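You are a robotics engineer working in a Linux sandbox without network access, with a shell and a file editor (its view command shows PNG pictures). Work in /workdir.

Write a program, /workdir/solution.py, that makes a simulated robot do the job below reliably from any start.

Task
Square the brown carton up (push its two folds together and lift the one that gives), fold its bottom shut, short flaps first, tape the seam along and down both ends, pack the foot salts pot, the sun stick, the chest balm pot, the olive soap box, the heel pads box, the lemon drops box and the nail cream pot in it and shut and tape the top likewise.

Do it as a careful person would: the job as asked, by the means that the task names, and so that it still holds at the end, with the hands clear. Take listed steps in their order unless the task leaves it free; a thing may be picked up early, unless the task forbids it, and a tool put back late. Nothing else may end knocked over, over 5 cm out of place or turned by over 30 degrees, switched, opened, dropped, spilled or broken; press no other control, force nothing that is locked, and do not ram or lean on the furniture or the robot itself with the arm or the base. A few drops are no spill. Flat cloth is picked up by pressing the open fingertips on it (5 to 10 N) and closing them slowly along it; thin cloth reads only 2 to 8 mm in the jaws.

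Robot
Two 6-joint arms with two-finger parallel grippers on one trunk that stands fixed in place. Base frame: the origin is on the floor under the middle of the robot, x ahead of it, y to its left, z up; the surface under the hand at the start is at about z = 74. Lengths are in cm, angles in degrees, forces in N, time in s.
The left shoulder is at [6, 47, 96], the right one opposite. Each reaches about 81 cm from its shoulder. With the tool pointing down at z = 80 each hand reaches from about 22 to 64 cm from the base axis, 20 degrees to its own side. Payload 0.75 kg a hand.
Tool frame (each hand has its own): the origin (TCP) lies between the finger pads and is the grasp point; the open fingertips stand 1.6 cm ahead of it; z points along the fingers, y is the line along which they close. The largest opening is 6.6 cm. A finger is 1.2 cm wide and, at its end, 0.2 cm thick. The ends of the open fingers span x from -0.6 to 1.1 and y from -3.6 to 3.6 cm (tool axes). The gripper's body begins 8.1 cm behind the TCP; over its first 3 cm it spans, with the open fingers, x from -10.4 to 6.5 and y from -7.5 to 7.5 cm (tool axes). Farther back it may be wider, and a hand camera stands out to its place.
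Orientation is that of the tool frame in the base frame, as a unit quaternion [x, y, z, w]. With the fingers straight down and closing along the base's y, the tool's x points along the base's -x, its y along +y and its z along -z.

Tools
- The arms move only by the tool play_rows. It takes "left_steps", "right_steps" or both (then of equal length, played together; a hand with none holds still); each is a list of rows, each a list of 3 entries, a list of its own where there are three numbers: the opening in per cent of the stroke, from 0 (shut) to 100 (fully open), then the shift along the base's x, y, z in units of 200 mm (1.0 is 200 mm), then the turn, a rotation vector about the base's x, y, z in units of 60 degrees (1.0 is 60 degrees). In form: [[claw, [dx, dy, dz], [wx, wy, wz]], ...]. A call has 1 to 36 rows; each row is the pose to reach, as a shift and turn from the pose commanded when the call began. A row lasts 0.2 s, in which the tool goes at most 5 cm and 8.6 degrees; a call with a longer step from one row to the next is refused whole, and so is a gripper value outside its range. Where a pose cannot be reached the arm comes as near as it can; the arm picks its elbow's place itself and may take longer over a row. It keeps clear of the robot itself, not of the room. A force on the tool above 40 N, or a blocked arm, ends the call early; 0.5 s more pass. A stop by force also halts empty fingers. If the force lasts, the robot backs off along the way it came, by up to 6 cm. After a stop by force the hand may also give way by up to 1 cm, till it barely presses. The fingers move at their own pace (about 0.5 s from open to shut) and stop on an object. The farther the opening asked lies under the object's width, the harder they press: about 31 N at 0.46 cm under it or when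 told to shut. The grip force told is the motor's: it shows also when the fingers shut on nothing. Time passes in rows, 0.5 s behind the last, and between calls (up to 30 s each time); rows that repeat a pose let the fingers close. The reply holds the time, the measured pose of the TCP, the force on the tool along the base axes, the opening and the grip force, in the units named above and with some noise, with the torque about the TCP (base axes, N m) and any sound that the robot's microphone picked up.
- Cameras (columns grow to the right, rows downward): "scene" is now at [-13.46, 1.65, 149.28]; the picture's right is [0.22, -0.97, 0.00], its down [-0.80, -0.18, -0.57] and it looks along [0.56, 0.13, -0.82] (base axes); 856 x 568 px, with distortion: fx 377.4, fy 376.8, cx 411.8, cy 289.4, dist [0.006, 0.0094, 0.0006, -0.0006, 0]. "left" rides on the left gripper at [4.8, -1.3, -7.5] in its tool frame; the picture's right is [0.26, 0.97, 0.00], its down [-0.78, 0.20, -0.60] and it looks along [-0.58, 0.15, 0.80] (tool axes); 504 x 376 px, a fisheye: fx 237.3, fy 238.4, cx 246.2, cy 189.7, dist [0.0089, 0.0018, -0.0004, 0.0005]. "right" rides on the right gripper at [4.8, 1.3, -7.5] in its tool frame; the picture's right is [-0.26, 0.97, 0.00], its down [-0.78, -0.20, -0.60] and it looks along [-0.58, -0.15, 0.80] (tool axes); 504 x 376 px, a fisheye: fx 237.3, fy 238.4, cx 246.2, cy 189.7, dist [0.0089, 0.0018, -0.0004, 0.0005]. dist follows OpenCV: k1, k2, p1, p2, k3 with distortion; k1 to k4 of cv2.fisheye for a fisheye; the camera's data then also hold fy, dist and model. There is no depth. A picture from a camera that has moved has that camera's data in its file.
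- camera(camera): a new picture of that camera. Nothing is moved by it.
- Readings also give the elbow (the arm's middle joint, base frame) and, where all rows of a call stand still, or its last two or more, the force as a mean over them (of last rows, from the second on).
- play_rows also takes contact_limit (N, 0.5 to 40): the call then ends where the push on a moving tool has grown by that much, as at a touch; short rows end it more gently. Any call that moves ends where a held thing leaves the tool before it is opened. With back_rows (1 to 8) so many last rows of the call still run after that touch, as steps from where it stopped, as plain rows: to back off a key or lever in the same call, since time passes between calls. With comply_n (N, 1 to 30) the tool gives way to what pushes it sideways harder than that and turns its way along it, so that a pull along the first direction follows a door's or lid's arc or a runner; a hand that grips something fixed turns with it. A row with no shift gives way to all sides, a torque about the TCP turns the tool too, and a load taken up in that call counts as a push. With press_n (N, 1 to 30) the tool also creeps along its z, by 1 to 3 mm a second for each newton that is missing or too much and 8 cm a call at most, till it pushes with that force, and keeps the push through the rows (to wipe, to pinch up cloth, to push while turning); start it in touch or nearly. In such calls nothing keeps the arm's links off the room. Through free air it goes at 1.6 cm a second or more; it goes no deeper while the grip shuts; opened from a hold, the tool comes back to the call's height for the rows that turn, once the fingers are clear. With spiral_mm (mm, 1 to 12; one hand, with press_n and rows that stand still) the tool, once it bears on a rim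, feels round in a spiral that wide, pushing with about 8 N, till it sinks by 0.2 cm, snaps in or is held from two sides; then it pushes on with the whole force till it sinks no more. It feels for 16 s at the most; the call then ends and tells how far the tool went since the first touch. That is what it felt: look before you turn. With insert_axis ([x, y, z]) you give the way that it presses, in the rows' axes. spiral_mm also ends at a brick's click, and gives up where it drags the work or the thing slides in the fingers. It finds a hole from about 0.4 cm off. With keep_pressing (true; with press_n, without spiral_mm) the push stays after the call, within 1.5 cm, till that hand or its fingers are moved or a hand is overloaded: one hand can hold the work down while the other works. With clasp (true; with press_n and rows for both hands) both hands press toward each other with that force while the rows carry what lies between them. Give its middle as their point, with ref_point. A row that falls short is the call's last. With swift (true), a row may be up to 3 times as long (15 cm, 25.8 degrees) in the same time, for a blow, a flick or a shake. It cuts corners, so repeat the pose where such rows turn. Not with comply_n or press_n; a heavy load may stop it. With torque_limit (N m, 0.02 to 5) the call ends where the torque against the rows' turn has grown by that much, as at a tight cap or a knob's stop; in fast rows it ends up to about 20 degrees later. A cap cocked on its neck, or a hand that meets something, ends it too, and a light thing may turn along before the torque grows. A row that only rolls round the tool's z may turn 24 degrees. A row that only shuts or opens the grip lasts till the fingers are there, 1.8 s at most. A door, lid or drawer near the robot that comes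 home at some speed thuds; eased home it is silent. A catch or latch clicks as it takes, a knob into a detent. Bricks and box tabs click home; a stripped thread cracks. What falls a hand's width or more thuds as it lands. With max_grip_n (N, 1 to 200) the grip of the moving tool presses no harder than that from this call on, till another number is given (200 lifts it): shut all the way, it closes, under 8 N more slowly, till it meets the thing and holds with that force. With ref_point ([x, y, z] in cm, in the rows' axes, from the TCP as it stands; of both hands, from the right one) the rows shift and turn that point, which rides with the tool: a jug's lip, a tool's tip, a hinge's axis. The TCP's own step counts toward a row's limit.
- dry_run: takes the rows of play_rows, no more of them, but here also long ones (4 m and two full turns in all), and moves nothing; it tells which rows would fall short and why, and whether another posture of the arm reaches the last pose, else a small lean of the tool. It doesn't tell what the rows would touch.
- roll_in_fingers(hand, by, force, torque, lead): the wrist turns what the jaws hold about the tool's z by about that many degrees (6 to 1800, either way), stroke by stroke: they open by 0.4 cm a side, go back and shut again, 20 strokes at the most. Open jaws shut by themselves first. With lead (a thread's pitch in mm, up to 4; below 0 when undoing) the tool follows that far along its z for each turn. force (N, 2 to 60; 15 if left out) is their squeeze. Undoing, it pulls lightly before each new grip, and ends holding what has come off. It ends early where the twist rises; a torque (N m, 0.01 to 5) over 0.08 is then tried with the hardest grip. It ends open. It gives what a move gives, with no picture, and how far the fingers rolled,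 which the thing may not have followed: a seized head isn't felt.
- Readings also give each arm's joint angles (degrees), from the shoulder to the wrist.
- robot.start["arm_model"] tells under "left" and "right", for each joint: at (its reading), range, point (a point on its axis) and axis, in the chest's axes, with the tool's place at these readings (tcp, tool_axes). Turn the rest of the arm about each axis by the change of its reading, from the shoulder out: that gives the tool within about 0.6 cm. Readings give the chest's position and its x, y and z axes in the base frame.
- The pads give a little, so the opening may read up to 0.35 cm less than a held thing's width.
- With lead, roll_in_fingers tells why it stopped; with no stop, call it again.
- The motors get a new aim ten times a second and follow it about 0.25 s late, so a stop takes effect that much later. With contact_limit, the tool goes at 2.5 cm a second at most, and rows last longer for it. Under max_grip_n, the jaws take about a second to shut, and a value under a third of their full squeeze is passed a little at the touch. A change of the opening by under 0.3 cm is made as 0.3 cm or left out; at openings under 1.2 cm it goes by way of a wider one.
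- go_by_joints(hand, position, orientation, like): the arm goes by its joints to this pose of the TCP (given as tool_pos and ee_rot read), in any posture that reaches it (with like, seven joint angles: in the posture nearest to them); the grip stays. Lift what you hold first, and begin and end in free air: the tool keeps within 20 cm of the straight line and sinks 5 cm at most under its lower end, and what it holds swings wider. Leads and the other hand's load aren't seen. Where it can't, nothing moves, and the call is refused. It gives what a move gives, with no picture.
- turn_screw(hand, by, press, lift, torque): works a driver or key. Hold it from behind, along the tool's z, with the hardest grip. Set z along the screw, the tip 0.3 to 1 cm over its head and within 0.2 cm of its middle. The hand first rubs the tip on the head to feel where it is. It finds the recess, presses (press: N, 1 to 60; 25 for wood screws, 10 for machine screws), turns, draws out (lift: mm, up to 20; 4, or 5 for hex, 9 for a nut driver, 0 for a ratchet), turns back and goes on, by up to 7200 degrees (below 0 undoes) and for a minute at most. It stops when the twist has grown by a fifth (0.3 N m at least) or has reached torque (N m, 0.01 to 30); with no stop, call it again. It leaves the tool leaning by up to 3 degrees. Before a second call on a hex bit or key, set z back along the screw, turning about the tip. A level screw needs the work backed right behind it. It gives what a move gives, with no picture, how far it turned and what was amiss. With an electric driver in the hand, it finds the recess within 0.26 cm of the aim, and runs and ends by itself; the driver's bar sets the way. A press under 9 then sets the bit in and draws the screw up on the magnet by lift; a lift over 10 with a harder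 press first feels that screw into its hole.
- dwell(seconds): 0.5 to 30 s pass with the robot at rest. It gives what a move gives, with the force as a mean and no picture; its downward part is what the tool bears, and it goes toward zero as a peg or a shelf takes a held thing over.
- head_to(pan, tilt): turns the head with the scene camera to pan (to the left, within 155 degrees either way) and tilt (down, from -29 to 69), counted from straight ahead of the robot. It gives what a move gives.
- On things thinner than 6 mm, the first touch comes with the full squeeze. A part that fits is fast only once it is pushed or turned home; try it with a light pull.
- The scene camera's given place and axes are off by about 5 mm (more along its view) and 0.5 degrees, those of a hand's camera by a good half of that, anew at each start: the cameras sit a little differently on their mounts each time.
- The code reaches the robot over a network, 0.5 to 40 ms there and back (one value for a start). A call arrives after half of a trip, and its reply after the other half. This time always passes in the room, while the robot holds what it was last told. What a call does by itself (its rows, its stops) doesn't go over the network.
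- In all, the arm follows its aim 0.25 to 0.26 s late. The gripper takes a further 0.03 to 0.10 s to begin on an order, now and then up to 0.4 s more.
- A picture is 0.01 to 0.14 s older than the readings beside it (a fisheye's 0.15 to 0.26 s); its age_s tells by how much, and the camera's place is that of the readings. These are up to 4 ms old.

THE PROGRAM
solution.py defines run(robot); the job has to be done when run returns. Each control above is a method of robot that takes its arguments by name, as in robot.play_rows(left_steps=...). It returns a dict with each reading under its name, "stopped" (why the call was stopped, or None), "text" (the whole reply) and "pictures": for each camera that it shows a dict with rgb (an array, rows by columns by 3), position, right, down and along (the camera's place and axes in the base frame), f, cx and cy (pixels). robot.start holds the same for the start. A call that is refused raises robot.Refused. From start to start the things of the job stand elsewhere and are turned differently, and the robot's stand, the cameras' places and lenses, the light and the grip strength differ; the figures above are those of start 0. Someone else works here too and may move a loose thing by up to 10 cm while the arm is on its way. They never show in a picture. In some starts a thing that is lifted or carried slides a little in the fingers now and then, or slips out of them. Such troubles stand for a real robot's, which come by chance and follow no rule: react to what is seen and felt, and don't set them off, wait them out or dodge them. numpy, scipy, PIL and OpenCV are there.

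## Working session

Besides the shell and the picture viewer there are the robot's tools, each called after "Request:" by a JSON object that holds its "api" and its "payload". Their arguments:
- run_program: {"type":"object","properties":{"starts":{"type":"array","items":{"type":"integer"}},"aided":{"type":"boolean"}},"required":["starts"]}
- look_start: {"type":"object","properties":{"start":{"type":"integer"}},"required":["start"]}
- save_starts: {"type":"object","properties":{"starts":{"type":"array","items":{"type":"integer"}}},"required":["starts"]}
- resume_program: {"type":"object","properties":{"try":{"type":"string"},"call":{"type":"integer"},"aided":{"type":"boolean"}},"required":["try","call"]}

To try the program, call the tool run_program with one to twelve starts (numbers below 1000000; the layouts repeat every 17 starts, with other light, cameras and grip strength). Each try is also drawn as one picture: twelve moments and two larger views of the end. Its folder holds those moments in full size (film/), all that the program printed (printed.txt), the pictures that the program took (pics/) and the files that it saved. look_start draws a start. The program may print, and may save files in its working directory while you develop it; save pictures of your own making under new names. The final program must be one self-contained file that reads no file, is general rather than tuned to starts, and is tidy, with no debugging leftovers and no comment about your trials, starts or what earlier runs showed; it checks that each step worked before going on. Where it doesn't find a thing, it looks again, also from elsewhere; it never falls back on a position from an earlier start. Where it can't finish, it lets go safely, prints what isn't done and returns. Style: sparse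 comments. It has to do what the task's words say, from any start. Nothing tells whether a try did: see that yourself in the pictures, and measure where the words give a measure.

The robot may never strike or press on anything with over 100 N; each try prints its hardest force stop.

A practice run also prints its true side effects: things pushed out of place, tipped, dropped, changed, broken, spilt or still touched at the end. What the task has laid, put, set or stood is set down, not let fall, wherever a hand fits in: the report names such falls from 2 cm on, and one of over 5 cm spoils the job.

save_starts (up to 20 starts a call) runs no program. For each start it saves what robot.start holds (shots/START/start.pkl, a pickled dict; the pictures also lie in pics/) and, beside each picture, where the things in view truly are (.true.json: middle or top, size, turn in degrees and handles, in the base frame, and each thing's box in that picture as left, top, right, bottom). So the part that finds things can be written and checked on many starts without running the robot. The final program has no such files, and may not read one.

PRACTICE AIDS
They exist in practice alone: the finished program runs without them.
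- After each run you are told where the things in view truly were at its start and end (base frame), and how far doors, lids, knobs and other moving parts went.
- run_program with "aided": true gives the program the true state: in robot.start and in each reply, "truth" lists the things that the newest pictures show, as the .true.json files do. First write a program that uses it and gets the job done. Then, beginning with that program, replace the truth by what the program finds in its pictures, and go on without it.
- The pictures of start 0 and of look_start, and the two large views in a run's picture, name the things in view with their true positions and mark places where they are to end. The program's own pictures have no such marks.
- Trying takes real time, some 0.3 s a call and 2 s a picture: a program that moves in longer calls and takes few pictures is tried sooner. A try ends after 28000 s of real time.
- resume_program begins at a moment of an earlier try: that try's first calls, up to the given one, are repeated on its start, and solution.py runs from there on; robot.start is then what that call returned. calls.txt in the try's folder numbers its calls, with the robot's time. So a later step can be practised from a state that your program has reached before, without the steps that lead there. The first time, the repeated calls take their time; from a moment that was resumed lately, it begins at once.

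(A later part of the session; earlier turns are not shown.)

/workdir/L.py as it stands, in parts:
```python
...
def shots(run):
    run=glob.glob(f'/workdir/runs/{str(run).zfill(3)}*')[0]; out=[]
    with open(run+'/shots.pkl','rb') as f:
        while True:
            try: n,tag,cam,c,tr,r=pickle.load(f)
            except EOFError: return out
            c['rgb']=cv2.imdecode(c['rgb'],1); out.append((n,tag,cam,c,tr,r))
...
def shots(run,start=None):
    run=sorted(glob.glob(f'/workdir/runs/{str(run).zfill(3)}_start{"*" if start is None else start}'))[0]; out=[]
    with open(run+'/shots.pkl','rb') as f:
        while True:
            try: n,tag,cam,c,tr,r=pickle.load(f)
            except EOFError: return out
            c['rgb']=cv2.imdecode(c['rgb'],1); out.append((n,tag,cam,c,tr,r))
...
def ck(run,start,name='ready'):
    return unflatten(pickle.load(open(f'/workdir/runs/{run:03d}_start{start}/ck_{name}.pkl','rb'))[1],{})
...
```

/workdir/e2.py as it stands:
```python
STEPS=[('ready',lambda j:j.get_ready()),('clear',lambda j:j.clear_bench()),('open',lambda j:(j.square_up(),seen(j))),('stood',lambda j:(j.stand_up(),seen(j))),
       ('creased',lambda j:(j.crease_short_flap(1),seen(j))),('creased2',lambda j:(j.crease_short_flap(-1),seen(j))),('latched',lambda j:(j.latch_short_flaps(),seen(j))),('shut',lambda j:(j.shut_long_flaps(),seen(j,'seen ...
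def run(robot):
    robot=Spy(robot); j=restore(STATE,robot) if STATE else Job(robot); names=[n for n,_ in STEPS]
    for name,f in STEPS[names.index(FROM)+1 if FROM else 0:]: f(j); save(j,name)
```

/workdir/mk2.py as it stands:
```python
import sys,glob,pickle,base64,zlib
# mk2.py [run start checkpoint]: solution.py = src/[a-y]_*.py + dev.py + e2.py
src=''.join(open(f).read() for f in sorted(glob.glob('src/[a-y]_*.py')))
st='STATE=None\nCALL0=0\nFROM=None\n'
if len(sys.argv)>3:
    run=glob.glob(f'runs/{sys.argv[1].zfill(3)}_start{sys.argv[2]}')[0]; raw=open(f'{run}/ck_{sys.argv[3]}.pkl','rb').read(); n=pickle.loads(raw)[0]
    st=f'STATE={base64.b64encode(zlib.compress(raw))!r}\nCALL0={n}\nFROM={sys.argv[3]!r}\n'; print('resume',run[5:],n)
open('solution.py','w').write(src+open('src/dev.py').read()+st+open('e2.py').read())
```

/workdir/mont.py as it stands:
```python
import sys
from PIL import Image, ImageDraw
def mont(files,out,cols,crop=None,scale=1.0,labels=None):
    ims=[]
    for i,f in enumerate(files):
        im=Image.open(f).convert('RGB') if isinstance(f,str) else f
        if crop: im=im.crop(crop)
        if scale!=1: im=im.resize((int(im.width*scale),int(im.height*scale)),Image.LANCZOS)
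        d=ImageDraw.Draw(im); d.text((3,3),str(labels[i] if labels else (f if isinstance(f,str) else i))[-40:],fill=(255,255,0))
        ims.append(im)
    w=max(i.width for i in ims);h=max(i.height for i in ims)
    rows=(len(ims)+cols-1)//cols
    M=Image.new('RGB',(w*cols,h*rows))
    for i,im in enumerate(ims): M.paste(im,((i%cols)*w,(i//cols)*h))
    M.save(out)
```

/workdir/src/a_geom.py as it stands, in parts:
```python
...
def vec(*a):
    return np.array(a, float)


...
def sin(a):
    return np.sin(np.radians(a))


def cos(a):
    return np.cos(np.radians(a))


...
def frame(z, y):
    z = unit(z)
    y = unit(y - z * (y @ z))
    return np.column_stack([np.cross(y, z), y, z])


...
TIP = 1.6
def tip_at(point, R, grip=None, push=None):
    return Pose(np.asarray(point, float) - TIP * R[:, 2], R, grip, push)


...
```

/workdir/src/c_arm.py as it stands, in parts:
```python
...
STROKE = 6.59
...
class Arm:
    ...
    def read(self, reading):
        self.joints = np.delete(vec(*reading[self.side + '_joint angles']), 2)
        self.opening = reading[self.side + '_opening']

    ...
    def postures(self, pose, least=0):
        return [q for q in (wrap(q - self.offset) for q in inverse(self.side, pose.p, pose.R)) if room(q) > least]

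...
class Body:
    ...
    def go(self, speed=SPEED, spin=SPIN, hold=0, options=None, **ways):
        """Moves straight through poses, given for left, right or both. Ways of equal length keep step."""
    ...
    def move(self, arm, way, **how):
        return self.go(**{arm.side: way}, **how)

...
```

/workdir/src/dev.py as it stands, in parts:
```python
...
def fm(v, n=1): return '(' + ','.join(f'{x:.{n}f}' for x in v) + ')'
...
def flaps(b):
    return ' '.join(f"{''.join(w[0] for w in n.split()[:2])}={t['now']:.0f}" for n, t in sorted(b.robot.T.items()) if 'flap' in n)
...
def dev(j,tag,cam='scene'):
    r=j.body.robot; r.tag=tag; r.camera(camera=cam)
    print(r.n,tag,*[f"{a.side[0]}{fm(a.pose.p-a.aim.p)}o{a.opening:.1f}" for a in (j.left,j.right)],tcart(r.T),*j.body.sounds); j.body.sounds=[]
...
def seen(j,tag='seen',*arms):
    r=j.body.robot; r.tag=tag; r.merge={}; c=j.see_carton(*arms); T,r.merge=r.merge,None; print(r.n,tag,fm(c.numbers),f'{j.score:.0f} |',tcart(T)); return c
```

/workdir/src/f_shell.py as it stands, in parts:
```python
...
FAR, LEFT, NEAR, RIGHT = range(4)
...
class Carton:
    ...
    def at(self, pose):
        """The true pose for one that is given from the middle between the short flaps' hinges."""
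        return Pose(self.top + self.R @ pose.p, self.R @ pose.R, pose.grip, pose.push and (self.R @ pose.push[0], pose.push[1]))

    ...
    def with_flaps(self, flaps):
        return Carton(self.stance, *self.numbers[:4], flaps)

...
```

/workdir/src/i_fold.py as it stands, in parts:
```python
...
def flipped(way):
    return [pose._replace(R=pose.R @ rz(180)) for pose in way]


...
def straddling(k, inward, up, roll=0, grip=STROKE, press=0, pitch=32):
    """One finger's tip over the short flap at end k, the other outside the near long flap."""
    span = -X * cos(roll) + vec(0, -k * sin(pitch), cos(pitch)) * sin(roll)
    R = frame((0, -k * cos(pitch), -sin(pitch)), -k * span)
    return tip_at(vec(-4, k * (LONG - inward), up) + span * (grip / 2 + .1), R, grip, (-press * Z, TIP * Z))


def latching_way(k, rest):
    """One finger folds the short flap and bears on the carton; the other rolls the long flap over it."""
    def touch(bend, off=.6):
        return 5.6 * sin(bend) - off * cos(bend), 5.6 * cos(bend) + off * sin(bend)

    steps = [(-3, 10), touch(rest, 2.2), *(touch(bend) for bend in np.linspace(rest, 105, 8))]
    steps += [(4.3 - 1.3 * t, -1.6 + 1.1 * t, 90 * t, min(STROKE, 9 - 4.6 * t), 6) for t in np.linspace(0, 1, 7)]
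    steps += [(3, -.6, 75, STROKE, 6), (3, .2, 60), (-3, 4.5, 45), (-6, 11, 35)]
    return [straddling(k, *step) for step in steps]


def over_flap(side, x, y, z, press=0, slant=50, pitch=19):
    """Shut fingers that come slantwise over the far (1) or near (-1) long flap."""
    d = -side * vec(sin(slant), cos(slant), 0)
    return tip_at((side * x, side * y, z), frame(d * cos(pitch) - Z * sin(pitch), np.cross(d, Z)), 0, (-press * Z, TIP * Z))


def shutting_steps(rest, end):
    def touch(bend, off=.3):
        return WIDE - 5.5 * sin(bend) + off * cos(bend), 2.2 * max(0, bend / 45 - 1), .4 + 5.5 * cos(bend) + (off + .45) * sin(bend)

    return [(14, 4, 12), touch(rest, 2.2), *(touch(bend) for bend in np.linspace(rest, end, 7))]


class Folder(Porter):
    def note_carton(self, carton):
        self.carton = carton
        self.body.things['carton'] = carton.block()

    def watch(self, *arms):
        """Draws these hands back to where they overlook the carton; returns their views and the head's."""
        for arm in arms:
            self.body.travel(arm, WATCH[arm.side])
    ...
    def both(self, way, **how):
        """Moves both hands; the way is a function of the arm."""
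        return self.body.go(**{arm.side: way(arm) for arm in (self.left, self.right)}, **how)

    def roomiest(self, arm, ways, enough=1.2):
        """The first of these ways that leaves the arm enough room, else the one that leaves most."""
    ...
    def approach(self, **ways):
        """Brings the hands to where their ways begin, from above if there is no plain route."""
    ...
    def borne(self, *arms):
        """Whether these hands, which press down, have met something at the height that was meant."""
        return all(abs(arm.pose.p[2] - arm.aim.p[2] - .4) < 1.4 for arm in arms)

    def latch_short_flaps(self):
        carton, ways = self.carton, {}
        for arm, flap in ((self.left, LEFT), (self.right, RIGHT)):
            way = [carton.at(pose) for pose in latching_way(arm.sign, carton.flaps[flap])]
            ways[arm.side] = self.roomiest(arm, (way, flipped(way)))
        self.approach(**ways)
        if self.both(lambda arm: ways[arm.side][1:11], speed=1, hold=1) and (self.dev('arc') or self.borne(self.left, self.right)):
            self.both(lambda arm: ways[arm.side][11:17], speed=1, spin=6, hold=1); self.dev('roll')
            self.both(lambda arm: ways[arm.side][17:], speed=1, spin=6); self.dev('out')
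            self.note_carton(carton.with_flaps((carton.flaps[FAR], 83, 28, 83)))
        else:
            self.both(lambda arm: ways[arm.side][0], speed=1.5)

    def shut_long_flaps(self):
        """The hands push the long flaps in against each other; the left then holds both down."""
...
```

View /workdir/v/a.png

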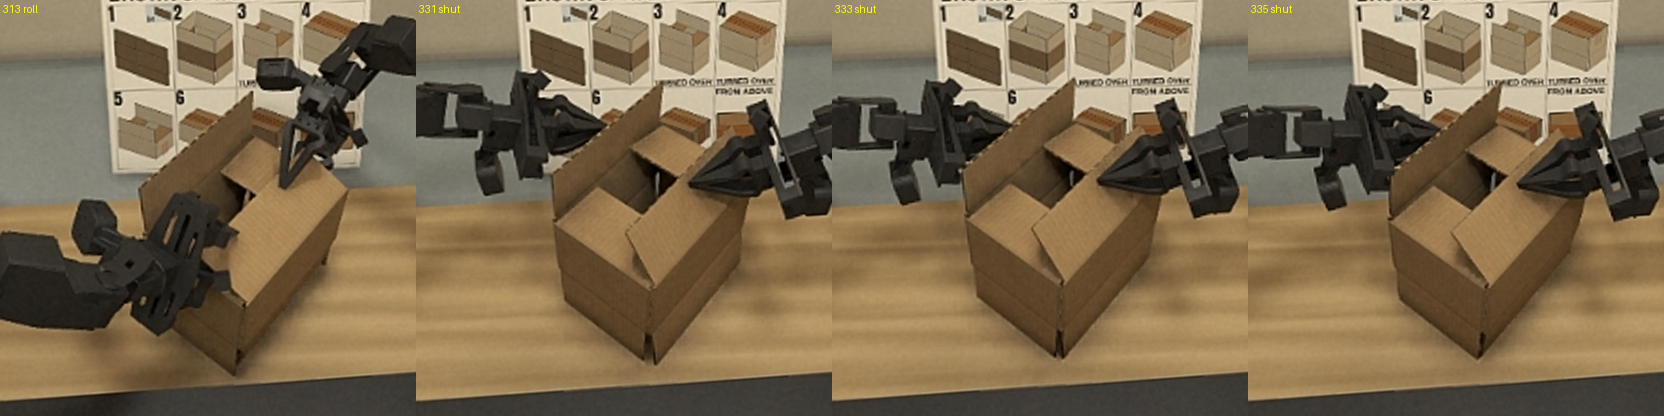

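```bash
cd /workdir && python -c "
from L import *
for s in shots(73,2):
    if s[0] in (324,331,333,335): print(s[0],s[5]['left_joint angles'],s[5]['left_tool_pos'],s[5]['left_ft_force'],s[5]['right_joint angles'],s[5]['right_ft_force'],s[5].get('stopped'))
j=ck(73,2,'latched'); c=j.carton
far = shutting_steps(c.flaps[0], 65) + [(2.6, 2, 3.2), (-2.5, 2.5, 3), (-2.5, 2.5, 1.1), (-2.5, 2.5, 1.1, 9)]
for s in far: P=c.at(over_flap(1,*s)); print(fm(P.p),*[fm(q,0) for q in j.left.postures(P)])
print(j.left.bias, j.right.bias)
"; sed -n '324,336p' runs/073_start2/calls.txt
```

```text
324 [40.7, 0.5, 0.0, 85.1, 4.8, 85.3, -38.9] [34.71, 20.13, 108.64] [2.0, -1.3, -1.3] [7.9, -1.7, 0.0, 87.8, 17.4, 93.4, -80.6] [8.0, 1.6, 2.8] None
331 [40.9, 27.9, 0.0, 90.6, 93.5, 38.0, 67.4] [43.22, -1.48, 98.59] [-0.2, 14.8, 4.5] [24.9, 7.6, 0.0, 120.9, 93.8, 56.8, 55.0] [-14.9, -10.2, 14.3] None
333 [40.8, 28.3, 0.0, 93.3, 100.7, 35.8, 61.8] [43.89, -0.88, 97.26] [-4.5, 4.9, -0.2] [24.7, 10.6, 0.0, 119.1, 96.7, 58.9, 50.0] [-1.2, -3.0, 2.7] stopped in row 8 (left hand): the arm was blocked; the commanded pose is now the measured one
335 [43.4, 27.6, 0.0, 94.4, 106.3, 32.0, 56.8] [42.98, -2.01, 97.5] [-4.1, 4.6, 1.6] [24.1, 10.7, 0.0, 120.0, 96.4, 59.0, 49.5] [-1.5, -1.3, -0.4] stopped in row 13 (left hand): the arm was blocked; the commanded pose is now the measured one
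(41.7,5.8,104.9) (34,16,97,82,50,76) (34,16,97,-98,-54,-104)
(42.4,0.2,98.7) (39,28,91,89,44,68) (39,28,91,-91,-49,-112)
(41.2,-1.3,98.7) (41,28,91,90,42,69) (41,28,91,-90,-47,-111)
(40.5,-2.1,98.8) (43,28,91,91,41,69) (43,28,91,-89,-46,-111)
(39.9,-2.9,98.7) (44,28,91,92,40,69) (44,28,91,-88,-44,-111)
(39.3,-3.7,98.3) (45,29,91,93,39,68) (45,29,91,-87,-43,-112)
(38.7,-4.4,97.8) (46,29,91,94,38,67) (46,29,91,-86,-43,-113)
(37.9,-4.7,97.1) (47,29,92,97,37,64) (47,29,92,-83,-42,-116)
(37.1,-4.9,96.3) (48,30,94,99,37,61) (48,30,94,-81,-41,-119)
(36.2,-4.4,96.1) (49,28,96,102,37,59) (49,28,96,-78,-41,-121)
(32.6,-8.1,95.9) (55,29,95,107,31,57) (55,29,95,-73,-36,-123)
(32.6,-8.1,94.0) (55,32,95,110,32,53) (55,32,95,-70,-37,-127)
(32.6,-8.1,94.0) (55,32,95,110,32,53) (55,32,95,-70,-37,-127)
[0. 0. 0. 0. 0. 0.] [0. 0. 0. 0. 0. 0.]
324 471.6 s camera
325 478.6 s play_rows
326 479.3 s play_rows
327 485.1 s play_rows
328 485.9 s play_rows
329 486.6 s play_rows
330 491.6 s play_rows
331 491.6 s camera
332 493.7 s play_rows
333 493.8 s camera
334 496.9 s play_rows
335 496.9 s camera
336 499.3 s play_rows
```

```bash
cd /workdir && python - <<'E'
s=open('src/i_fold.py').read()
a=s.index('def latching_way'); b=s.index('class Folder')
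s=s[:a]+'''def latching_way(k, rest):
    """One finger folds the short flap and bears on the carton; the other rolls the long flap over it; both let go."""
    def touch(bend, off=.6):
        return 5.6 * sin(bend) - off * cos(bend), 5.6 * cos(bend) + off * sin(bend)

    fold = [(-4, 10), (-3, touch(rest, 2)[1]), *(touch(bend) for bend in np.linspace(rest, 105, 8)), (4.3, -1.6, 0, STROKE, 6)]
    roll = [(4.3 - 1.8 * t, -1.6 + 1.2 * t, 90 * t, min(STROKE, 9 - 4.8 * t), 6) for t in np.linspace(0, 1, 7)[1:]]
    leave = [(2.5, -.4, 85, STROKE, 2), (0, .8, 85), (-4, 3.5, 80), (-6, 10, 60)]
    return [straddling(k, *step) for step in fold + roll + leave]


def over_flaps(x, y, z, press=0):
    """Shut fingers that lie slantwise across the long flaps."""
    d = -vec(sin(50), cos(50), 0)
    return tip_at((x, y, z), frame(d * cos(19) - Z * sin(19), np.cross(d, Z)), 0, (-press * Z, TIP * Z))


'''+s[b:]
a=s.index('    def latch_short_flaps')
s=s[:a]+'''    def fold_flaps(self):
        """Folds the short flaps and the near long one; the right hand keeps them so till the left has brought the far one."""
        body, carton, ways = self.body, self.carton, {}
        for arm, flap in ((self.left, LEFT), (self.right, RIGHT)):
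            way = [carton.at(pose) for pose in latching_way(arm.sign, carton.flaps[flap])]
            ways[arm.side] = self.roomiest(arm, (way, flipped(way)))
        self.approach(**ways)
        if not (self.both(lambda arm: ways[arm.side][1:11], speed=1, hold=1) and (self.dev('arc') or self.borne(self.left, self.right))):
            self.both(lambda arm: ways[arm.side][1::-1], speed=1.5)
            return
        self.both(lambda arm: ways[arm.side][11:17], speed=1, spin=6, hold=1); self.dev('roll')
        body.move(self.left, ways['left'][17:], speed=1.2); self.dev('left out')
        self.note_carton(carton.with_flaps((carton.flaps[FAR], 88, 66, 95)))
        carton = seen(self, 'seen', self.left)
        sweep = [carton.at(over_flaps(*step)) for step in ((14, 4, 12), (11, -1, 6), (.5, -1, 6), (-2, 1, 5.6), (-3, 2.5, 3.4))]
        self.approach(left=sweep)
        body.move(self.left, sweep[1:3], speed=1.2); self.dev('swept')
        body.move(self.left, sweep[3:], speed=1); self.dev('across')
        body.move(self.right, ways['right'][17:], speed=1.2); self.dev('right out')
        body.move(self.left, [carton.at(over_flaps(-2.5, 2.5, 1.1, press)) for press in (0, 9)], speed=1); self.dev('down')
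        self.note_carton(carton.with_flaps((87, 90, 90, 90)))
'''
open('src/i_fold.py','w').write(s)
s=open('e2.py').read()
s=s.replace("('latched',lambda j:(j.latch_short_flaps(),seen(j))),('shut',lambda j:(j.shut_long_flaps(),seen(j,'seen',j.right)))","('shut',lambda j:(j.fold_flaps(),seen(j,'seen',j.right)))")
open('e2.py','w').write(s)
E
python mk2.py 73 2 creased2
```

```text
resume 073_start2 302
```

Request:
{"api": "resume_program", "payload": {"try": "073_start2", "call": 302, "aided": true}}

```text
start 2: the program ran to its end; ended at 491 s after 35 calls; force stops 0; side effects: pk carton front bottom is still touched; pk carton back bottom is still touched; picture: runs/074_start2/film.png
truly, at the start (base frame, cm): foot salts pot middle [58.5, 2.2, 77.9], turned 83.0 degrees; brown carton inside top [33.0, 1.0, 82.7], turned -90.0 degrees; sun stick middle [53.9, -34.2, 78.8], turned -14.0 degrees; chest balm pot middle [51.5, 26.4, 77.0], turned 97.0 degrees; olive soap box middle [30.3, 26.1, 78.6], turned 143.0 degrees; heel pads box middle [57.8, -24.8, 77.2], turned -108.0 degrees; lemon drops box middle [27.2, -32.7, 77.9], turned -98.0 degrees; nail cream pot middle [37.4, 28.8, 77.4], turned -21.0 degrees; brown carton back wall middle [37.5, -14.0, 76.0], turned to 178.0 degrees (shut 90.0, open 0.0); brown carton back bottom flap middle [28.6, -14.0, 76.0], turned to 0.0 degrees (shut 90.0, open 0.0); packing board middle [37.5, -6.5, 74.4], turned -90.0 degrees; brown carton back top flap middle [46.4, -14.0, 76.0], turned to 0.0 degrees (shut 90.0, open 0.0); brown carton front bottom flap middle [28.6, 1.0, 75.1], turned to 0.0 degrees (shut 90.0, open 0.0); brown carton left wall middle [37.5, 4.5, 75.7], turned to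 2.0 degrees (shut 90.0, open 0.0); brown carton left bottom flap middle [29.0, 4.5, 75.7], turned to 0.0 degrees (shut 90.0, open 0.0); brown carton front top flap middle [46.4, 1.0, 75.1], turned to 0.0 degrees (shut 90.0, open 0.0)
truly, at the end (base frame, cm): brown carton middle [31.0, -14.6, 87.5], turned -44.0 degrees; foot salts pot middle [53.8, 32.3, 78.6], turned 47.0 degrees; brown carton inside top [36.3, -9.0, 92.0], turned -44.0 degrees; sun stick middle [50.2, -57.7, 77.9], turned -104.0 degrees; chest balm pot middle [32.7, 35.4, 77.0], turned -173.0 degrees; olive soap box middle [49.6, 45.2, 77.7], turned 180.0 degrees; heel pads box middle [26.6, -58.0, 77.5], turned 93.0 degrees; lemon drops box middle [42.8, -57.8, 77.0], turned -180.0 degrees; nail cream pot middle [42.6, 35.3, 77.4], turned 159.0 degrees; brown carton left bottom flap middle [31.0, -4.2, 92.2], turned to 90.0 degrees (shut 90.0, open 0.0); brown carton front bottom flap middle [33.6, -11.8, 92.6], turned to 89.9 degrees (shut 90.0, open 0.0); brown carton back bottom flap middle [39.3, -6.6, 92.6], turned to 90.3 degrees (shut 90.0, open 0.0); brown carton left wall middle [28.3, -1.5, 87.5], turned to 88.1 degrees (shut 90.0, open 0.0); brown carton back wall middle [41.9, -3.8, 87.5], turned to 91.9 degrees (shut 90.0, open 0.0); brown carton right bottom flap middle [41.9, -14.2, 92.2], turned to 90.0 degrees (shut 90.0, open 0.0); brown carton right wall middle [44.5, -16.9, 87.5], turned to 88.1 degrees (shut 90.0, open 0.0)
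truly, parts that move: brown carton back wall turns from 90 (shut) to 0 (open) degrees: 178 at the start, 91.9 to 178 on the way, 91.9 at the end; brown carton back bottom flap turns from 90 (shut) to 0 (open) degrees: 0 at the start, -1.4 to 90.3 on the way, 90.3 at the end; brown carton back top flap turns from 90 (shut) to 0 (open) degrees: 0 at the start, 0 to 0 on the way, 0 at the end; brown carton front bottom flap turns from 90 (shut) to 0 (open) degrees: 0 at the start, -1.4 to 89.9 on the way, 89.9 at the end; brown carton left wall turns from 90 (shut) to 0 (open) degrees: 2 at the start, 2 to 88.1 on the way, 88.1 at the end; brown carton left bottom flap turns from 90 (shut) to 0 (open) degrees: 0 at the start, 0 to 111.5 on the way, 90 at the end; brown carton front top flap turns from 90 (shut) to 0 (open) degrees: 0 at the start, -3.2 to 5.6 on the way, 5.6 at the end; brown carton right bottom flap turns from 90 (shut) to 0 (open) degrees: -0 at the start, -0 to 110.4 on the way, 90 at the end
311 arc l(0.9,-0.1,0.5)o6.6 r(-0.5,1.1,0.1)o6.6 a=87 fb=-1 ft=-3 lb=112 rb=110 C[32.1, -13.0, 87.5] y-42.0 t90
313 roll l(0.9,0.2,0.0)o4.0 r(-1.6,2.1,-0.4)o4.1 a=88 bb=-1 fb=66 lb=99 rb=98 C[30.8, -14.0, 87.5] y-44.0 t90
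315 left out l(0.0,-0.1,-0.2)o6.6 r(-1.0,1.4,-0.3)o4.1 a=87 bb=-1 fb=68 lb=89 rb=100 C[31.2, -14.3, 87.9] y-44.0 t90
321 seen (36.5,-8.9,46.1,2.5,-2.9,80.7,65.3,95.0) 67 | a=87 bb=-1 fb=68 lb=89 rb=100 C[31.2, -14.4, 87.9] y-44.0 t90
327 swept l(3.6,2.2,0.6)o0.0 r(-0.8,1.1,-0.3)o4.1 a=87 bb=27 fb=69 lb=89 rb=100 C[31.3, -14.7, 88.0] y-44.0 t90
329 across l(0.4,0.0,1.9)o0.0 r(-1.3,1.5,-0.4)o4.0 a=87 bb=55 fb=67 lb=89 rb=98 C[30.9, -14.5, 87.5] y-43.0 t90
331 right out l(0.3,0.0,1.9)o0.0 r(-0.2,-0.1,-0.1)o6.6 a=88 bb=56 fb=53 ft=6 lb=89 rb=89 C[31.2, -14.6, 87.5] y-43.0 t90
333 down l(0.6,0.4,-0.3)o0.0 r(-0.2,-0.1,-0.1)o6.6 a=88 bb=90 fb=90 lb=90 rb=90 C[31.0, -14.6, 87.5] y-44.0 t90
337 seen (36.1,-9.0,46.9,2.9,93.8,94.6,93.2,40.8) 73 | a=88 bb=90 fb=90 lb=90 rb=90 C[31.0, -14.6, 87.5] y-44.0 t90
```

```bash
cd /workdir && for r in 040 041 042 043 044 045 046 047 048 049 050 051; do d=$(ls -d runs/${r}_*); echo "== $d $(wc -l < $d/solution.py) $(wc -l < $d/calls.txt)"; done; for r in 042 044; do d=$(ls -d runs/${r}_*); echo "== $d"; awk '/^def run/{p=1} p' $d/solution.py | cut -c1-260; cut -c1-230 $d/printed.txt | tail -n 14; done
```

```text
== runs/040_start3 205 191
== runs/041_start3 210 217
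== runs/042_start3 236 203
== runs/043_start3 227 231
== runs/044_start3 225 257
== runs/045_start3 225 266
== runs/046_start3 229 267
== runs/047_start3 230 244
== runs/048_start3 231 246
== runs/049_start3
runs/049_start5  
== runs/050_start3 377 257
== runs/051_start3 382 271
== runs/042_start3
def run(robot):
    b=Bot(robot); b.pic('scene')
    o,G=guntrue(b,-1); p,R=b.pose('right'); po,Ro=G.T@(p-o),G.T@R; print(po,Ro)
    b.go(left=[(b.cmd['left'][0]+12*Z,None,None)],v=1); b.last={**b.last,**robot.head_to(pan=-8,tilt=48)}; b.pic('scene')
    c,n=tbox(b); m=np.cross(n,Z)
    D=lambda *a: diag(c,n,*a); print(D(0,0,0)[1][:,0])
    b.go(left=jway(b,'left',D(2,-3,9)),v=4); print(joints(b,'left'),ik('left',*D(2,-3,9)[:2],1))
    b.go(left=[D(2,-3,5),D(2.5,-2,2),D(2.5,-2,-1.5)],v=.7,hold=3); b.pic('scene'); b.pic('left'); say(b,'hold')
    c,n=tbox(b); m=np.cross(n,Z); B=np.column_stack([n,m,Z]); print(c,n)
    bias=np.zeros(3)
    def T(s,dz,l): G=gunframe(n,l); return (c+B@(A(s,0,dz)+bias)+G@po,G@Ro,0)
    def rep(tag,cam=0):
        b.pic('scene'); r=None
        if 'red tape gun' in truth(b):
            o,G=guntrue(b,-1); r=(o-c)@B; u=G[:,0]@B
            print(tag,'roller',fm(r),f'lean {math.degrees(math.atan2(-u[0],-u[2])):.0f} side {math.degrees(u[1]):.0f}',end=' ')
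        print('d',fm((b.pose('right')[0]-b.cmd['right'][0])@B),'F',fm(A(*b.last['right_ft_force'])@B,0),b.last['right_opening'],flaps(b),b.last.pop('heard',''))
        if cam: b.pic('left')
        return r
    def mv(*pts,**k): b.go(right=[T(*p) for p in pts],v=.5,w=4,hold=2); return rep(pts[-1],**k)
    b.go(right=jway(b,'right',T(-19,4,0))+[T(-16,-6,0)],v=3)
    r=mv((-16,-4.5,0)); bias+=A(-16,0,-4.5)-r
    r=mv((-14,-4.5,0)); bias+=A(-14,0,-4.5)-r; print('bias',bias)
    mv((-11.8,-4.5,0))
    r=mv((-11.8,-1,0)); bias[1]-=r[1]; bias[2]+=-1-r[2]
    mv((-11.8,1.2,0)); mv((-11.5,2.2,15),(-10.5,2,30),cam=1); mv((-9.5,1,45),cam=1)
    for s in (-7,-4.5,-2):
        r=mv((s,.8,45),cam=1)
        if r is not None: bias[1]-=.6*r[1]
[  56.2   25.4   89.1  -83.2  -24.6 -104.6] [  55.96   24.75   89.91  -81.85  -24.65 -107.94]
[hold] t332.1 l:d(0.0,-0.4,3.1) F(-3,3,19) o0.0 r:d(-0.3,0.0,-1.0) F(3,-0,-7) o2.2 | a=87 bb=90 fb=85 lb=90 rb=90 C[33.1, -15.7, 87.5] y-32.0 t90
[37.4  -9.35 92.2 ] [-0.85  0.53  0.  ]
(-16, -4.5, 0) roller (-15.5,-0.6,-7.7) lean -1 side -2 d (-0.0,-0.1,-3.2) F (-2,3,-10) 2.18 bb=90 fb=85 lb=90 rb=90 
(-14, -4.5, 0) roller (-14.3,-0.0,-4.6) lean -1 side -2 d (-0.2,0.0,-3.4) F (-1,3,-10) 2.18 bb=90 fb=85 lb=90 rb=90 
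bias [-0.24  0.66  3.33]
(-11.8, -4.5, 0) roller (-12.8,0.2,-3.8) lean 1 side -2 d (-0.6,0.0,-2.5) F (-8,9,-4) 2.18 bb=90 fb=85 lb=90 rb=90 
(-11.8, -1, 0) roller (-13.0,0.1,-0.8) lean 1 side -2 d (-0.7,0.1,-3.0) F (-2,2,-10) 2.18 bb=90 fb=85 lb=90 rb=90 
(-11.8, 1.2, 0) roller (-12.2,0.2,1.3) lean -0 side -2 d (-0.4,0.4,-3.0) F (-1,2,-9) 2.18 bb=90 fb=85 lb=90 rb=90 
(-10.5, 2, 30) roller (-10.6,0.9,3.1) lean 30 side -0 d (-0.1,0.4,-2.2) F (-2,13,-1) 2.18 bb=90 fb=85 lb=90 rb=90 
(-9.5, 1, 45) roller (-9.2,1.1,3.2) lean 45 side 1 d (0.1,0.2,-1.1) F (0,5,-1) 2.18 bb=90 fb=85 lb=90 rb=90 
(-7, 0.8, 45) roller (-7.0,1.2,3.1) lean 46 side 2 d (0.0,-0.0,-1.0) F (-2,-2,-3) 2.18 bb=90 fb=85 lb=90 rb=90 
(-4.5, 0.8, 45) roller (-4.3,0.4,3.0) lean 45 side 1 d (0.1,0.2,-1.1) F (-1,4,-2) 2.18 bb=90 fb=85 lb=90 rb=90 
(-2, 0.8, 45) roller (-1.9,-0.3,2.9) lean 45 side 1 d (-0.1,-0.3,-1.3) F (-4,-6,-6) 2.18 bb=90 fb=85 lb=90 rb=90 
== runs/044_start3
def run(robot):
    b=Bot(robot); b.pic('scene')
    po,Ro=A(-19.02,3.35,-1.22),frame([.57,0,-.82],[0,-1,0])
    c,n=A(37.4,-9.35,92.2),unit(A(-.85,.53,0)); m=np.cross(n,Z); B=np.column_stack([n,m,Z])
    bias=A(0,.2,3.3)
    def T(s,dz,l): G=gunframe(n,l); return (c+B@(A(s,0,dz)+bias)+G@po,G@Ro,0)
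    def rep(tag,cam=0):
        b.pic('scene'); r=None
        if 'red tape gun' in truth(b):
            o,G=guntrue(b,-1); r=(o-c)@B; u=G[:,0]@B
            print(tag,'roller',fm(r),f'lean {math.degrees(math.atan2(-u[0],-u[2])):.0f} side {math.degrees(u[1]):.0f}',end=' ')
        print('d',fm((b.pose('right')[0]-b.cmd['right'][0])@B),'F',fm(A(*b.last['right_ft_force'])@B,0),b.last['right_opening'],flaps(b)[:11],b.last.pop('heard',''))
        if cam: b.pic('left')
        return r
    def mv(*pts,**k): b.go(right=[T(*p) for p in pts],v=.5,w=4,hold=2); return rep(pts[-1],**k)
    b.go(right=[T(-3,3,45),T(-10,3,10)],v=2); bias[1]=0
    mv((-10,-1,10)); mv((-8.5,-1,10)); mv((-8.5,-2,10)); mv((-7,-2,10)); mv((-7,-3,10)); mv((-5.5,-3,10),cam=1); mv((-5.5,-4,10)); mv((-4,-4,10),cam=1);  mv((-2,-4,10),cam=1)
    mv((-2,4,10),cam=1)
(-10, -1, 10) roller (-10.0,0.6,1.8) lean 10 side 1 d (0.1,0.4,-0.4) F (-3,10,7) 2.18 bb=90 fb=90 rip
(-8.5, -1, 10) roller (-9.2,0.6,1.7) lean 11 side 1 d (-0.4,0.3,-0.5) F (-4,9,7) 2.18 bb=90 fb=90 
(-8.5, -2, 10) roller (-9.4,0.6,1.7) lean 12 side 1 d (-0.3,0.2,0.5) F (-3,7,11) 2.18 bb=90 fb=90 
(-7, -2, 10) roller (-8.5,0.2,1.8) lean 13 side -0 d (-0.6,0.2,0.5) F (-5,7,11) 2.18 bb=90 fb=90 rip
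(-7, -3, 10) roller (-8.5,0.2,1.8) lean 14 side -0 d (-0.5,0.1,1.4) F (-3,7,16) 2.18 bb=90 fb=90 
(-5.5, -3, 10) roller (-7.6,0.2,1.7) lean 15 side 0 d (-0.7,0.0,1.3) F (-6,5,14) 2.18 bb=90 fb=90 
(-5.5, -4, 10) roller (-7.6,0.3,1.7) lean 15 side 0 d (-0.7,0.1,2.3) F (-3,5,19) 2.18 bb=90 fb=90 
(-4, -4, 10) roller (-7.5,0.0,1.8) lean 19 side -0 d (-0.9,0.1,2.2) F (-4,5,17) 2.19 bb=90 fb=90 
(-2, -4, 10) roller (-6.1,-0.0,1.8) lean 20 side -0 d (-1.0,0.0,2.1) F (-4,4,17) 2.21 bb=90 fb=90 rip
(-2, 4, 10) roller (-2.1,-1.0,6.1) lean 11 side -3 d (0.1,0.0,-1.4) F (3,-9,-10) 2.18 bb=90 fb=90 ripbash: $d/solution.py: ambiguous redirect
bash: $d/calls.txt: ambiguous redirect
```

```bash
cd /workdir && for r in 040 041 045 046 047 048; do d=$(ls -d runs/${r}_*); echo "== $d"; awk '/^def run/{p=1} p' $d/solution.py | grep -v "^    def \|^        \(b.pic\|if 'red\|    o,G\|    print\|print('d'\|if cam\|return r\)" | cut -c1-250; cut -c1-150 $d/printed.txt | sed 's/ bb=90 fb=90//; s/2.18 //' | tail -n 13; done
```

```text
== runs/040_start3
def run(robot):
    b=Bot(robot); b.pic('scene')
    o,G=guntrue(b,-1); p,R=b.pose('right'); po,Ro=G.T@(p-o),G.T@R
    b.go(left=[(b.cmd['left'][0]+11*Z,None,None)],v=1); b.last={**b.last,**robot.head_to(pan=-8,tilt=48)}; b.pic('scene'); say(b,'lifted')
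    c,n=tbox(b); m=np.cross(n,Z); print(c,n)
    F=lambda h,*a: flat(c,n,h,*a,sig=17)
    b.go(left=[F('left',7,0,8.5,0)],hold=4); b.pic('left'); say(b,'over')
    b.go(left=[F('left',7,0,-1.5,0)],v=.7,hold=3); b.pic('scene'); b.pic('left'); say(b,'hold')
    c,n=tbox(b); m=np.cross(n,Z); print(c,n)
        say(b,tag); print('   ',s,b.last['text'][:60],[k for k in truth(b) if 'tape' in k])
    q=1.2
    b.go(right=jway(b,'right',T(-19,4,0,q))+[T(-16,-3,0,q)],v=3)
    b.go(right=[T(-10,-3,0,q)],v=.5,hold=3); print(b.last['text']); rep('touch')
    b.go(right=[T(-10,2.5,0,q)],v=.5,hold=1); rep('up')
    b.go(right=[T(-10,4,3,q),T(-8,1.5,8,q),T(-6,.5,12,q)],v=.5,hold=1); rep('top')
    b.go(right=[T(0,.5,15,q)],v=.5,hold=1); print(b.last['text']); rep('mid')
right_wrist_torque: [-0.45, -0.13, 0.02]
right_opening: 2.47
right_grip_force: 32.6
right_joint angles: [54.2, -2.9, 0.0, 99.8, -12.0, 27.1, -7.3]
right_elbow: [8.6, -43.4, 126.3]
right joints allow a turn about the tool's z of: [180.0, -170.0]
chest position: [-0.03, -0.01, 96.01]
chest axes: [[1.0, 0.0, 0.0003], [0.0, 1.0, -0.0001], [-0.0003, 0.0001, 1.0]]
head pan, tilt: [-8.1, 47.9]
heard: rip
stops so far: 1, the hardest at 40 N
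[mid] t352.6 l:d(-0.2,-0.5,3.0) F(-2,4,19) o0.0 r:d(0.4,0.0,-0.3) F(6,6,7) o2.5 | a=87 lb=90 rb=90 C[32.4, -16.4, 87.5] y-33.0 t90 heard:r
    roller [-0.1  -1.15  0.18] u [-0.31 -0.14 -0.94] taken ['red tape gun']
== runs/041_start3
def run(robot):
    b=Bot(robot); b.pic('scene')
    c,n=A(37.1,-9.95,92.2),unit(A(-.85,.52,0)); m=np.cross(n,Z)
    po,Ro=A(-19.05,3.35,-1.21),frame([.57,0,-.82],[0,-1,0])
    F=lambda h,*a: flat(c,n,h,*a,sig=17)
        say(b,tag); print('   ',s,[k for k in truth(b) if 'tape' in k]); b.last.pop('heard',0)
    rep('start',0)
    b.go(right=[T(3,1,20)],v=.5,hold=1); rep('3')
    b.go(left=[F('left',7,0,4,0),F('left',-4,3,5,0)],v=1.5); rep('off')
    pl,Rl=lookat('left',c+16*n+16*m+8*Z,c+6*n,up=(0,0,1)); print(ik('left',pl,Rl))
    b.go(left=jway(b,'left',(pl,Rl,100)),v=4); rep('look')
    b.go(right=[T(13,1,28)],v=.5,hold=1); rep('13')
    b.go(right=[T(15,0,35),T(14.5,-2,40)],v=.5,hold=1); rep('corner')
    b.go(right=[T(13,-5,42)],v=.5,hold=1); rep('down')
    b.go(right=[T(12,-5,25)],v=.5,w=3,hold=1); rep('tilt')
    b.go(right=[T(18,-5,25)],v=.5,w=3,hold=1); rep('away')
STOP stopped in row 20 (left hand): the arm was blocked (arm near the robot's body); the comman
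[look] t362.9 l:d(0.0,0.0,0.0) F(-0,1,0) o6.6 r:d(0.0,0.0,0.0) F(-1,-1,-0) o2.0 | a=87 bb=53 fb=85 lb=90 rb=89 C[32.5, -16.2, 87.5] y-33.0 t90
    roller [ 2.8  -5.31  2.28] u [-0.36 -0.37 -0.85] ['red tape gun']
[13] t368.9 l:d(0.0,-0.1,0.0) F(-0,-0,-1) o6.6 r:d(-0.1,-0.1,-0.3) F(-1,-9,-4) o2.0 | a=87 bb=53 fb=72 lb=89 rb=89 C[29.8, -14.2, 89.6] y-33.0 t90
    roller [13.46 -5.88  2.73] u [-0.47 -0.4  -0.79] ['red tape gun']
[corner] t372.9 l:d(0.1,-0.1,0.0) F(0,-0,0) o6.6 r:d(-0.2,0.1,0.9) F(-0,2,6) o2.0 | a=87 bb=53 fb=79 rb=89 C[28.8, -14.0, 89.7] y-35.0 t90
    roller [15.68 -6.9   1.6 ] u [-0.62 -0.46 -0.64] ['red tape gun']
[down] t375.1 l:d(0.1,-0.1,0.0) F(-0,-0,-0) o6.6 r:d(-0.3,-0.1,0.0) F(0,-0,-1) o2.0 | a=88 bb=53 fb=53 lb=89 C[31.3, -15.5, 87.5] y-35.0 t90
    roller [16.29 -8.59 -2.43] u [-0.55 -0.55 -0.63] ['red tape gun']
[tilt] t378.6 l:d(0.0,-0.2,0.0) F(1,-2,-1) o6.6 r:d(-0.2,0.3,-1.2) F(0,13,-4) o2.0 | a=90 bb=52 fb=52 rb=87 C[33.7, -15.5, 87.5] y-37.0 t90
    roller [14.04 -8.82 -2.49] u [-0.36 -0.57 -0.73] ['red tape gun']
[away] t381.8 l:d(0.0,-0.2,0.0) F(1,-1,-1) o6.6 r:d(0.1,-0.3,-0.5) F(1,-10,-6) o2.0 | a=90 bb=52 fb=52 lb=87 C[33.7, -15.5, 87.5] y-37.0 t90
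    roller [19.68 -8.81 -2.03] u [-0.35 -0.56 -0.75] ['red tape gun']
== runs/045_start3
def run(robot):
    b=Bot(robot); b.pic('scene')
    po,Ro=A(-19.02,3.35,-1.22),frame([.57,0,-.82],[0,-1,0])
    c,n=A(37.4,-9.35,92.2),unit(A(-.85,.53,0)); m=np.cross(n,Z); B=np.column_stack([n,m,Z])
    bias=A(0,.2,3.3)
    b.go(right=[T(-16,4,10),T(-16,-4.5,0)],v=3); mv((-14,-4.5,0))
    mv((-10.3,-4.5,0)); mv((-9.3,-4.5,0)); mv((-8.5,-4,0)); mv((-8.5,-2.5,0)); print(tbox(b))
    mv((-14,-4.5,0)); mv((-14.5,-4.5,-25)); mv((-12,-4.5,-25)); mv((-10.5,-4.5,-25)); mv((-9.5,-4.5,-25)); mv((-9.5,-2.5,-25)); b.pic('right'); mv((-9.5,0,-15));  mv((-9.5,0,0)); mv((-8,0,10),cam=1); mv((-5,-1,10),cam=1)
(-8.5, -4, 0) roller (-13.0,-0.2,-3.5) lean 8 side -1 d (-2.1,-0.2,-2.3) F (-12,10,-4) 2.19 rip
(-8.5, -2.5, 0) roller (-12.9,-0.6,-2.6) lean 8 side -1 d (-2.0,-0.4,-3.0) F (-5,2,-11) 2.19 rip
(array([37.45, -9.35, 92.2 ]), array([-0.85,  0.53,  0.  ]))
(-14, -4.5, 0) roller (-14.1,1.0,-3.0) lean 2 side 3 d (0.2,-0.2,-1.4) F (6,-9,-7) 
(-14.5, -4.5, -25) roller (-14.6,1.2,-3.5) lean -23 side 4 d (0.1,-0.1,-1.5) F (11,-9,-6) 
(-12, -4.5, -25) roller (-12.9,0.7,-4.7) lean -23 side 2 d (-0.7,-0.2,-2.9) F (-14,12,-4) snap
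(-10.5, -4.5, -25) roller (-12.6,0.4,-4.8) lean -22 side 3 d (-1.7,-0.6,-2.8) F (-15,11,-3) 
(-9.5, -4.5, -25) roller (-12.7,0.5,-5.1) lean -20 side 3 d (-2.1,-0.8,-2.6) F (-16,11,-3) 2.19 
(-9.5, -2.5, -25) roller (-12.8,0.6,-4.0) lean -19 side 3 d (-1.9,-0.7,-3.3) F (-6,1,-11) 2.19 
(-9.5, 0, -15) roller (-12.8,0.9,-0.7) lean -10 side 3 d (-1.8,-0.2,-2.9) F (-10,7,-5) 2.19 
(-9.5, 0, 0) roller (-12.4,1.3,0.8) lean 5 side 3 d (-1.4,0.1,-1.9) F (-10,12,1) 2.19 
(-8, 0, 10) roller (-9.0,1.5,1.8) lean 13 side 3 d (-0.1,0.5,-1.3) F (-4,10,3) 2.19 rip
(-5, -1, 10) roller (-6.4,1.4,1.8) lean 13 side 3 d (-0.4,0.2,-0.3) F (-4,8,7) 2.19 rip, rip
== runs/046_start3
def run(robot):
    b=Bot(robot); b.pic('scene')
    po,Ro=A(-19.02,3.35,-1.22),frame([.57,0,-.82],[0,-1,0])
    c,n=A(37.4,-9.35,92.2),unit(A(-.85,.53,0)); m=np.cross(n,Z); B=np.column_stack([n,m,Z])
    bias=A(0,.2,3.3)
        b.go(right=[T(*p) for p in pts],v=.5,w=4,hold=2); r=rep(pts[-1],**k)
        if r is not None: bias[1]-=.5*r[1]
    b.go(right=[T(-16,4,10),T(-16,-4.5,0)],v=3); mv((-14,-4.5,0))
    mv((-8.5,-4.5,0)); mv((-8.5,-2.5,0)); mv((-8.5,-.5,0)); mv((-9,0,0)); mv((-7.5,-1,0)); mv((-5,-1.5,0)); mv((-2,-1.5,0),cam=1)
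    b.go(left=[diag(c,n,2.5,-2,2),diag(c,n,0,5,2),diag(c,n,0,5,-1.5)],v=1,hold=2); rep('shift',cam=1)
    mv((2,-1.5,10)); mv((6,-1.5,20),cam=1); mv((10,-1.5,35)); mv((13,-1,45),cam=1); mv((14.5,-1,50)); mv((14,-5,50))
    print(tbox(b))
(-8.5, -0.5, 0) roller (-12.7,-0.3,-0.2) lean 7 side -1 d (-2.0,-0.4,-2.6) F (-4,-1,-10) 2.19 rip
(-9, 0, 0) roller (-12.4,0.3,0.9) lean 6 side 0 d (-1.4,-0.3,-2.0) F (-2,-1,-6) 2.19 
(-7.5, -1, 0) roller (-12.3,0.6,1.0) lean 8 side 1 d (-2.4,-0.3,-0.9) F (-12,9,5) 2.21 rip
(-5, -1.5, 0) roller (-12.5,0.2,0.9) lean 15 side 1 d (-2.7,-0.4,-0.3) F (-12,9,5) 2.3 
(-2, -1.5, 0) roller (-11.5,-1.2,1.5) lean 20 side -3 d (-2.6,-0.2,-0.3) F (-11,8,6) 2.45 
shift roller (-9.6,-1.1,1.5) lean 18 side -3 d (-1.7,-0.0,-0.2) F (-6,5,6) 2.47 
(2, -1.5, 10) roller (-1.7,-1.0,1.8) lean 20 side -6 d (-0.4,0.2,-0.4) F (-1,4,2) 2.3 bb=90 bt=8  
(6, -1.5, 20) roller (3.6,-0.9,1.9) lean 28 side -6 d (-0.1,-0.1,-0.6) F (-2,-5,-1) 2.24 bb=90 bt=8  snap
(10, -1.5, 35) roller (8.3,-0.7,1.9) lean 42 side -6 d (-0.1,-0.1,-1.1) F (-5,-8,-5) 2.24 bb=90 bt=8  
(13, -1, 45) roller (12.3,-0.4,2.0) lean 49 side -6 d (-0.1,-0.1,-1.2) F (-7,-9,-6) 2.19 
(14.5, -1, 50) roller (14.8,-0.4,1.1) lean 51 side -7 d (0.0,-0.1,-1.4) F (-7,-8,-6) 
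(14, -5, 50) roller (14.6,-0.2,-2.4) lean 50 side -6 d (0.3,-0.2,-0.7) F (1,0,0) 
(array([36.35, -7.85, 92.2 ]), array([-0.78,  0.63,  0.  ]))
== runs/047_start3
def run(robot):
    b=Bot(robot); b.pic('scene')
    po,Ro=A(-19.02,3.35,-1.22),frame([.57,0,-.82],[0,-1,0])
    c,n=A(37.4,-9.35,92.2),unit(A(-.85,.53,0)); m=np.cross(n,Z); B=np.column_stack([n,m,Z])
    bias=A(0,.2,3.3)
        try: c1,n1=tbox(b)
        except KeyError: c1,n1=c,n
        b.go(right=[T(*p) for p in pts],v=.5,w=4,hold=2); r=rep(pts[-1],**k)
        if r is not None: bias[1]-=.5*r[1]
    b.go(right=[T(-16,4,10),T(-16,-4.5,0)],v=3); mv((-14,-4.5,0))
    mv((-8.5,-4.5,0)); mv((-8.5,-2.5,0)); mv((-8.5,-.3,0)); mv((-9.5,1,0)); mv((-8.5,0,5)); mv((-6,-2,5)); mv((-4,-2.5,5)); mv((-2,-2.5,5),cam=1)
    b.go(left=[diag(c,n,2.5,-2,2),diag(c,n,0,5,2),diag(c,n,0,5,-1.5)],v=1,hold=2); rep('shift',cam=1)
    mv((2,-3,10)); mv((6,-3.3,15),cam=1); mv((9,-3.3,25)); mv((11,-3,35),cam=1); mv((13,-2,45)); mv((14,-2,50),cam=1); mv((13,-4,50))
(-9.5, 1, 0) roller (-10.0,1.1,2.4) lean 2 side 2 box (-0.0,0.0) d (-0.2,-0.1,-1.6) F (5,-7,-9) bb=90 fb=85 
(-8.5, 0, 5) roller (-8.9,1.4,1.8) lean 6 side 3 box (-0.0,0.0) d (-0.3,0.4,-1.2) F (-5,9,3) rip
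(-6, -2, 5) roller (-7.3,1.3,1.9) lean 8 side 5 box (-0.0,0.0) d (-0.6,0.2,0.8) F (-6,6,11) 
(-4, -2.5, 5) roller (-5.1,0.8,1.9) lean 7 side 6 box (-0.0,0.0) d (-0.6,0.1,1.3) F (-5,6,13) rip
(-2, -2.5, 5) roller (-3.3,0.5,1.9) lean 7 side 6 box (-0.0,0.0) d (-0.8,0.2,1.3) F (-5,5,13) rip
shift roller (-3.1,0.2,1.8) lean 7 side 5 box (-0.0,0.0) d (-0.6,0.2,1.3) F (-3,4,12) 
(2, -3, 10) roller (1.1,-1.7,1.7) lean 13 side 0 box (-0.1,0.1) d (-0.4,0.2,1.4) F (-2,5,12) rip, rip
(6, -3.3, 15) roller (2.9,-1.5,1.8) lean 24 side -0 box (-0.1,0.1) d (-0.5,0.1,1.2) F (-2,-2,9) 
(9, -3.3, 25) roller (5.5,-2.5,1.9) lean 37 side -5 box (-0.1,0.0) d (-0.4,0.1,0.0) F (-4,-6,2) bb=90 bt=7  
(11, -3, 35) roller (8.5,-2.3,2.0) lean 46 side -6 box (-0.1,0.0) d (-0.3,-0.1,-0.6) F (-5,-7,-1) bb=90 bt=7  
(13, -2, 45) roller (14.1,-1.5,-0.0) lean 44 side -6 box (-0.1,0.0) d (-0.0,-0.1,-1.4) F (-7,-8,-5) snap
(14, -2, 50) roller (15.4,-1.0,-0.2) lean 49 side -7 box (-0.1,0.0) d (0.0,-0.2,-1.4) F (-5,-6,-4) 
(13, -4, 50) roller (14.7,0.0,-1.6) lean 49 side -5 box (-0.1,0.0) d (0.3,-0.1,-0.8) F (1,0,0) 
== runs/048_start3
def run(robot):
    b=Bot(robot); b.pic('scene')
    po,Ro=A(-19.02,3.35,-1.22),frame([.57,0,-.82],[0,-1,0])
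    c,n=A(37.4,-9.35,92.2),unit(A(-.85,.53,0)); m=np.cross(n,Z); B=np.column_stack([n,m,Z])
    bias=A(0,.2,3.3)
        try: c1,n1=tbox(b)
        except KeyError: c1,n1=c,n
        b.go(right=[T(*p) for p in pts],v=.6,w=4,hold=2); r=rep(pts[-1],**k)
        if r is not None: bias[1]-=g*r[1]
    b.go(right=[T(-16,4,10),T(-16,-4.5,0)],v=3); mv((-14,-4.5,0))
    mv((-8.5,-4.5,0)); mv((-8.5,-2.5,0)); mv((-8.5,-.3,0)); bias[1]=-.7; mv((-9.5,1,0)); mv((-9,-1,0)); mv((-6,-1.5,0)); mv((-2,-1.7,0))
    b.go(left=[diag(c,n,2.5,-2,2),diag(c,n,0,5.5,2),diag(c,n,0,5.5,-1.5)],v=1,hold=2)
    mv((2,-1.7,0),g=.3); mv((6,-1.7,0),g=.3); mv((9,-1.7,0),g=.3); mv((11.3,-1.5,0),cam=1); mv((11,.5,0)); mv((12,.5,60),g=1); mv((14,-1,60),g=1); mv((14,-3,60),g=1)
    mv((10.5,-2.5,60)); mv((10.5,-5,60)); mv((10.5,-6.5,60),cam=1)
(-6, -1.5, 0) roller (-12.6,-1.4,-0.7) lean 12 side -1 box (-0.0,0.0) d (-2.6,-0.3,-2.0) F (-13,11,-1) bb=90 fb=85 
(-2, -1.7, 0) roller (-12.6,-2.0,-0.4) lean 21 side -5 box (0.4,-0.5) d (-3.1,-0.5,-2.1) F (-12,8,-3) bb=90 fb=85 
(2, -1.7, 0) roller (-13.1,-2.7,0.5) lean 21 side -7 box (4.7,3.4) d (-2.1,0.0,-1.8) F (-10,8,0) bb=80 fb=53 
(6, -1.7, 0) roller (-10.1,-4.3,1.5) lean 23 side -7 box (5.6,3.1) d (-1.3,-0.1,-1.2) F (-5,-5,-4) bb=81 fb=33 
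(9, -1.7, 0) roller (-2.6,-3.7,0.5) lean 9 side -3 box (6.8,2.8) d (-0.1,-0.1,-0.9) F (-0,-5,-5) bb=79 fb=37 
(11.3, -1.5, 0) roller (-0.3,-4.0,0.2) lean 9 side -2 box (6.7,2.8) d (-0.6,-0.0,-1.2) F (-2,-9,-9) bb=79 fb=38 snap
(11, 0.5, 0) roller (0.4,-3.0,1.7) lean 7 side 1 box (6.7,2.8) d (-0.3,0.0,-1.6) F (-1,-9,-11) bb=79 fb=38 
(12, 0.5, 60) roller (1.7,-3.5,3.5) lean 55 side 35 box (6.8,2.7) d (-1.0,0.2,-1.1) F (-9,-7,-4) bb=80 bt=6  
(14, -1, 60) roller (5.8,-2.2,3.5) lean 58 side 37 box (6.8,2.6) d (-0.6,0.3,-0.3) F (-9,-10,1) bb=80 fb=11 
(14, -3, 60) roller (7.6,-1.0,2.4) lean 60 side 38 box (6.8,2.6) d (0.3,-0.1,-0.2) F (-7,-11,3) bb=81 fb=27 
(10.5, -2.5, 60) roller (7.6,-0.9,2.2) lean 60 side 38 box (6.6,2.7) d (3.6,-0.9,-0.8) F (14,7,5) bb=83 fb=28 
(10.5, -5, 60) roller (7.1,-0.1,1.9) lean 62 side 39 box (6.5,2.7) d (2.8,-0.7,0.9) F (9,2,11) bb=90 fb=35 
(10.5, -6.5, 60) roller (7.1,0.3,1.9) lean 66 side 40 box (6.5,2.7) d (3.0,-0.7,1.5) F (8,2,12) bb=90 fb=37 
```

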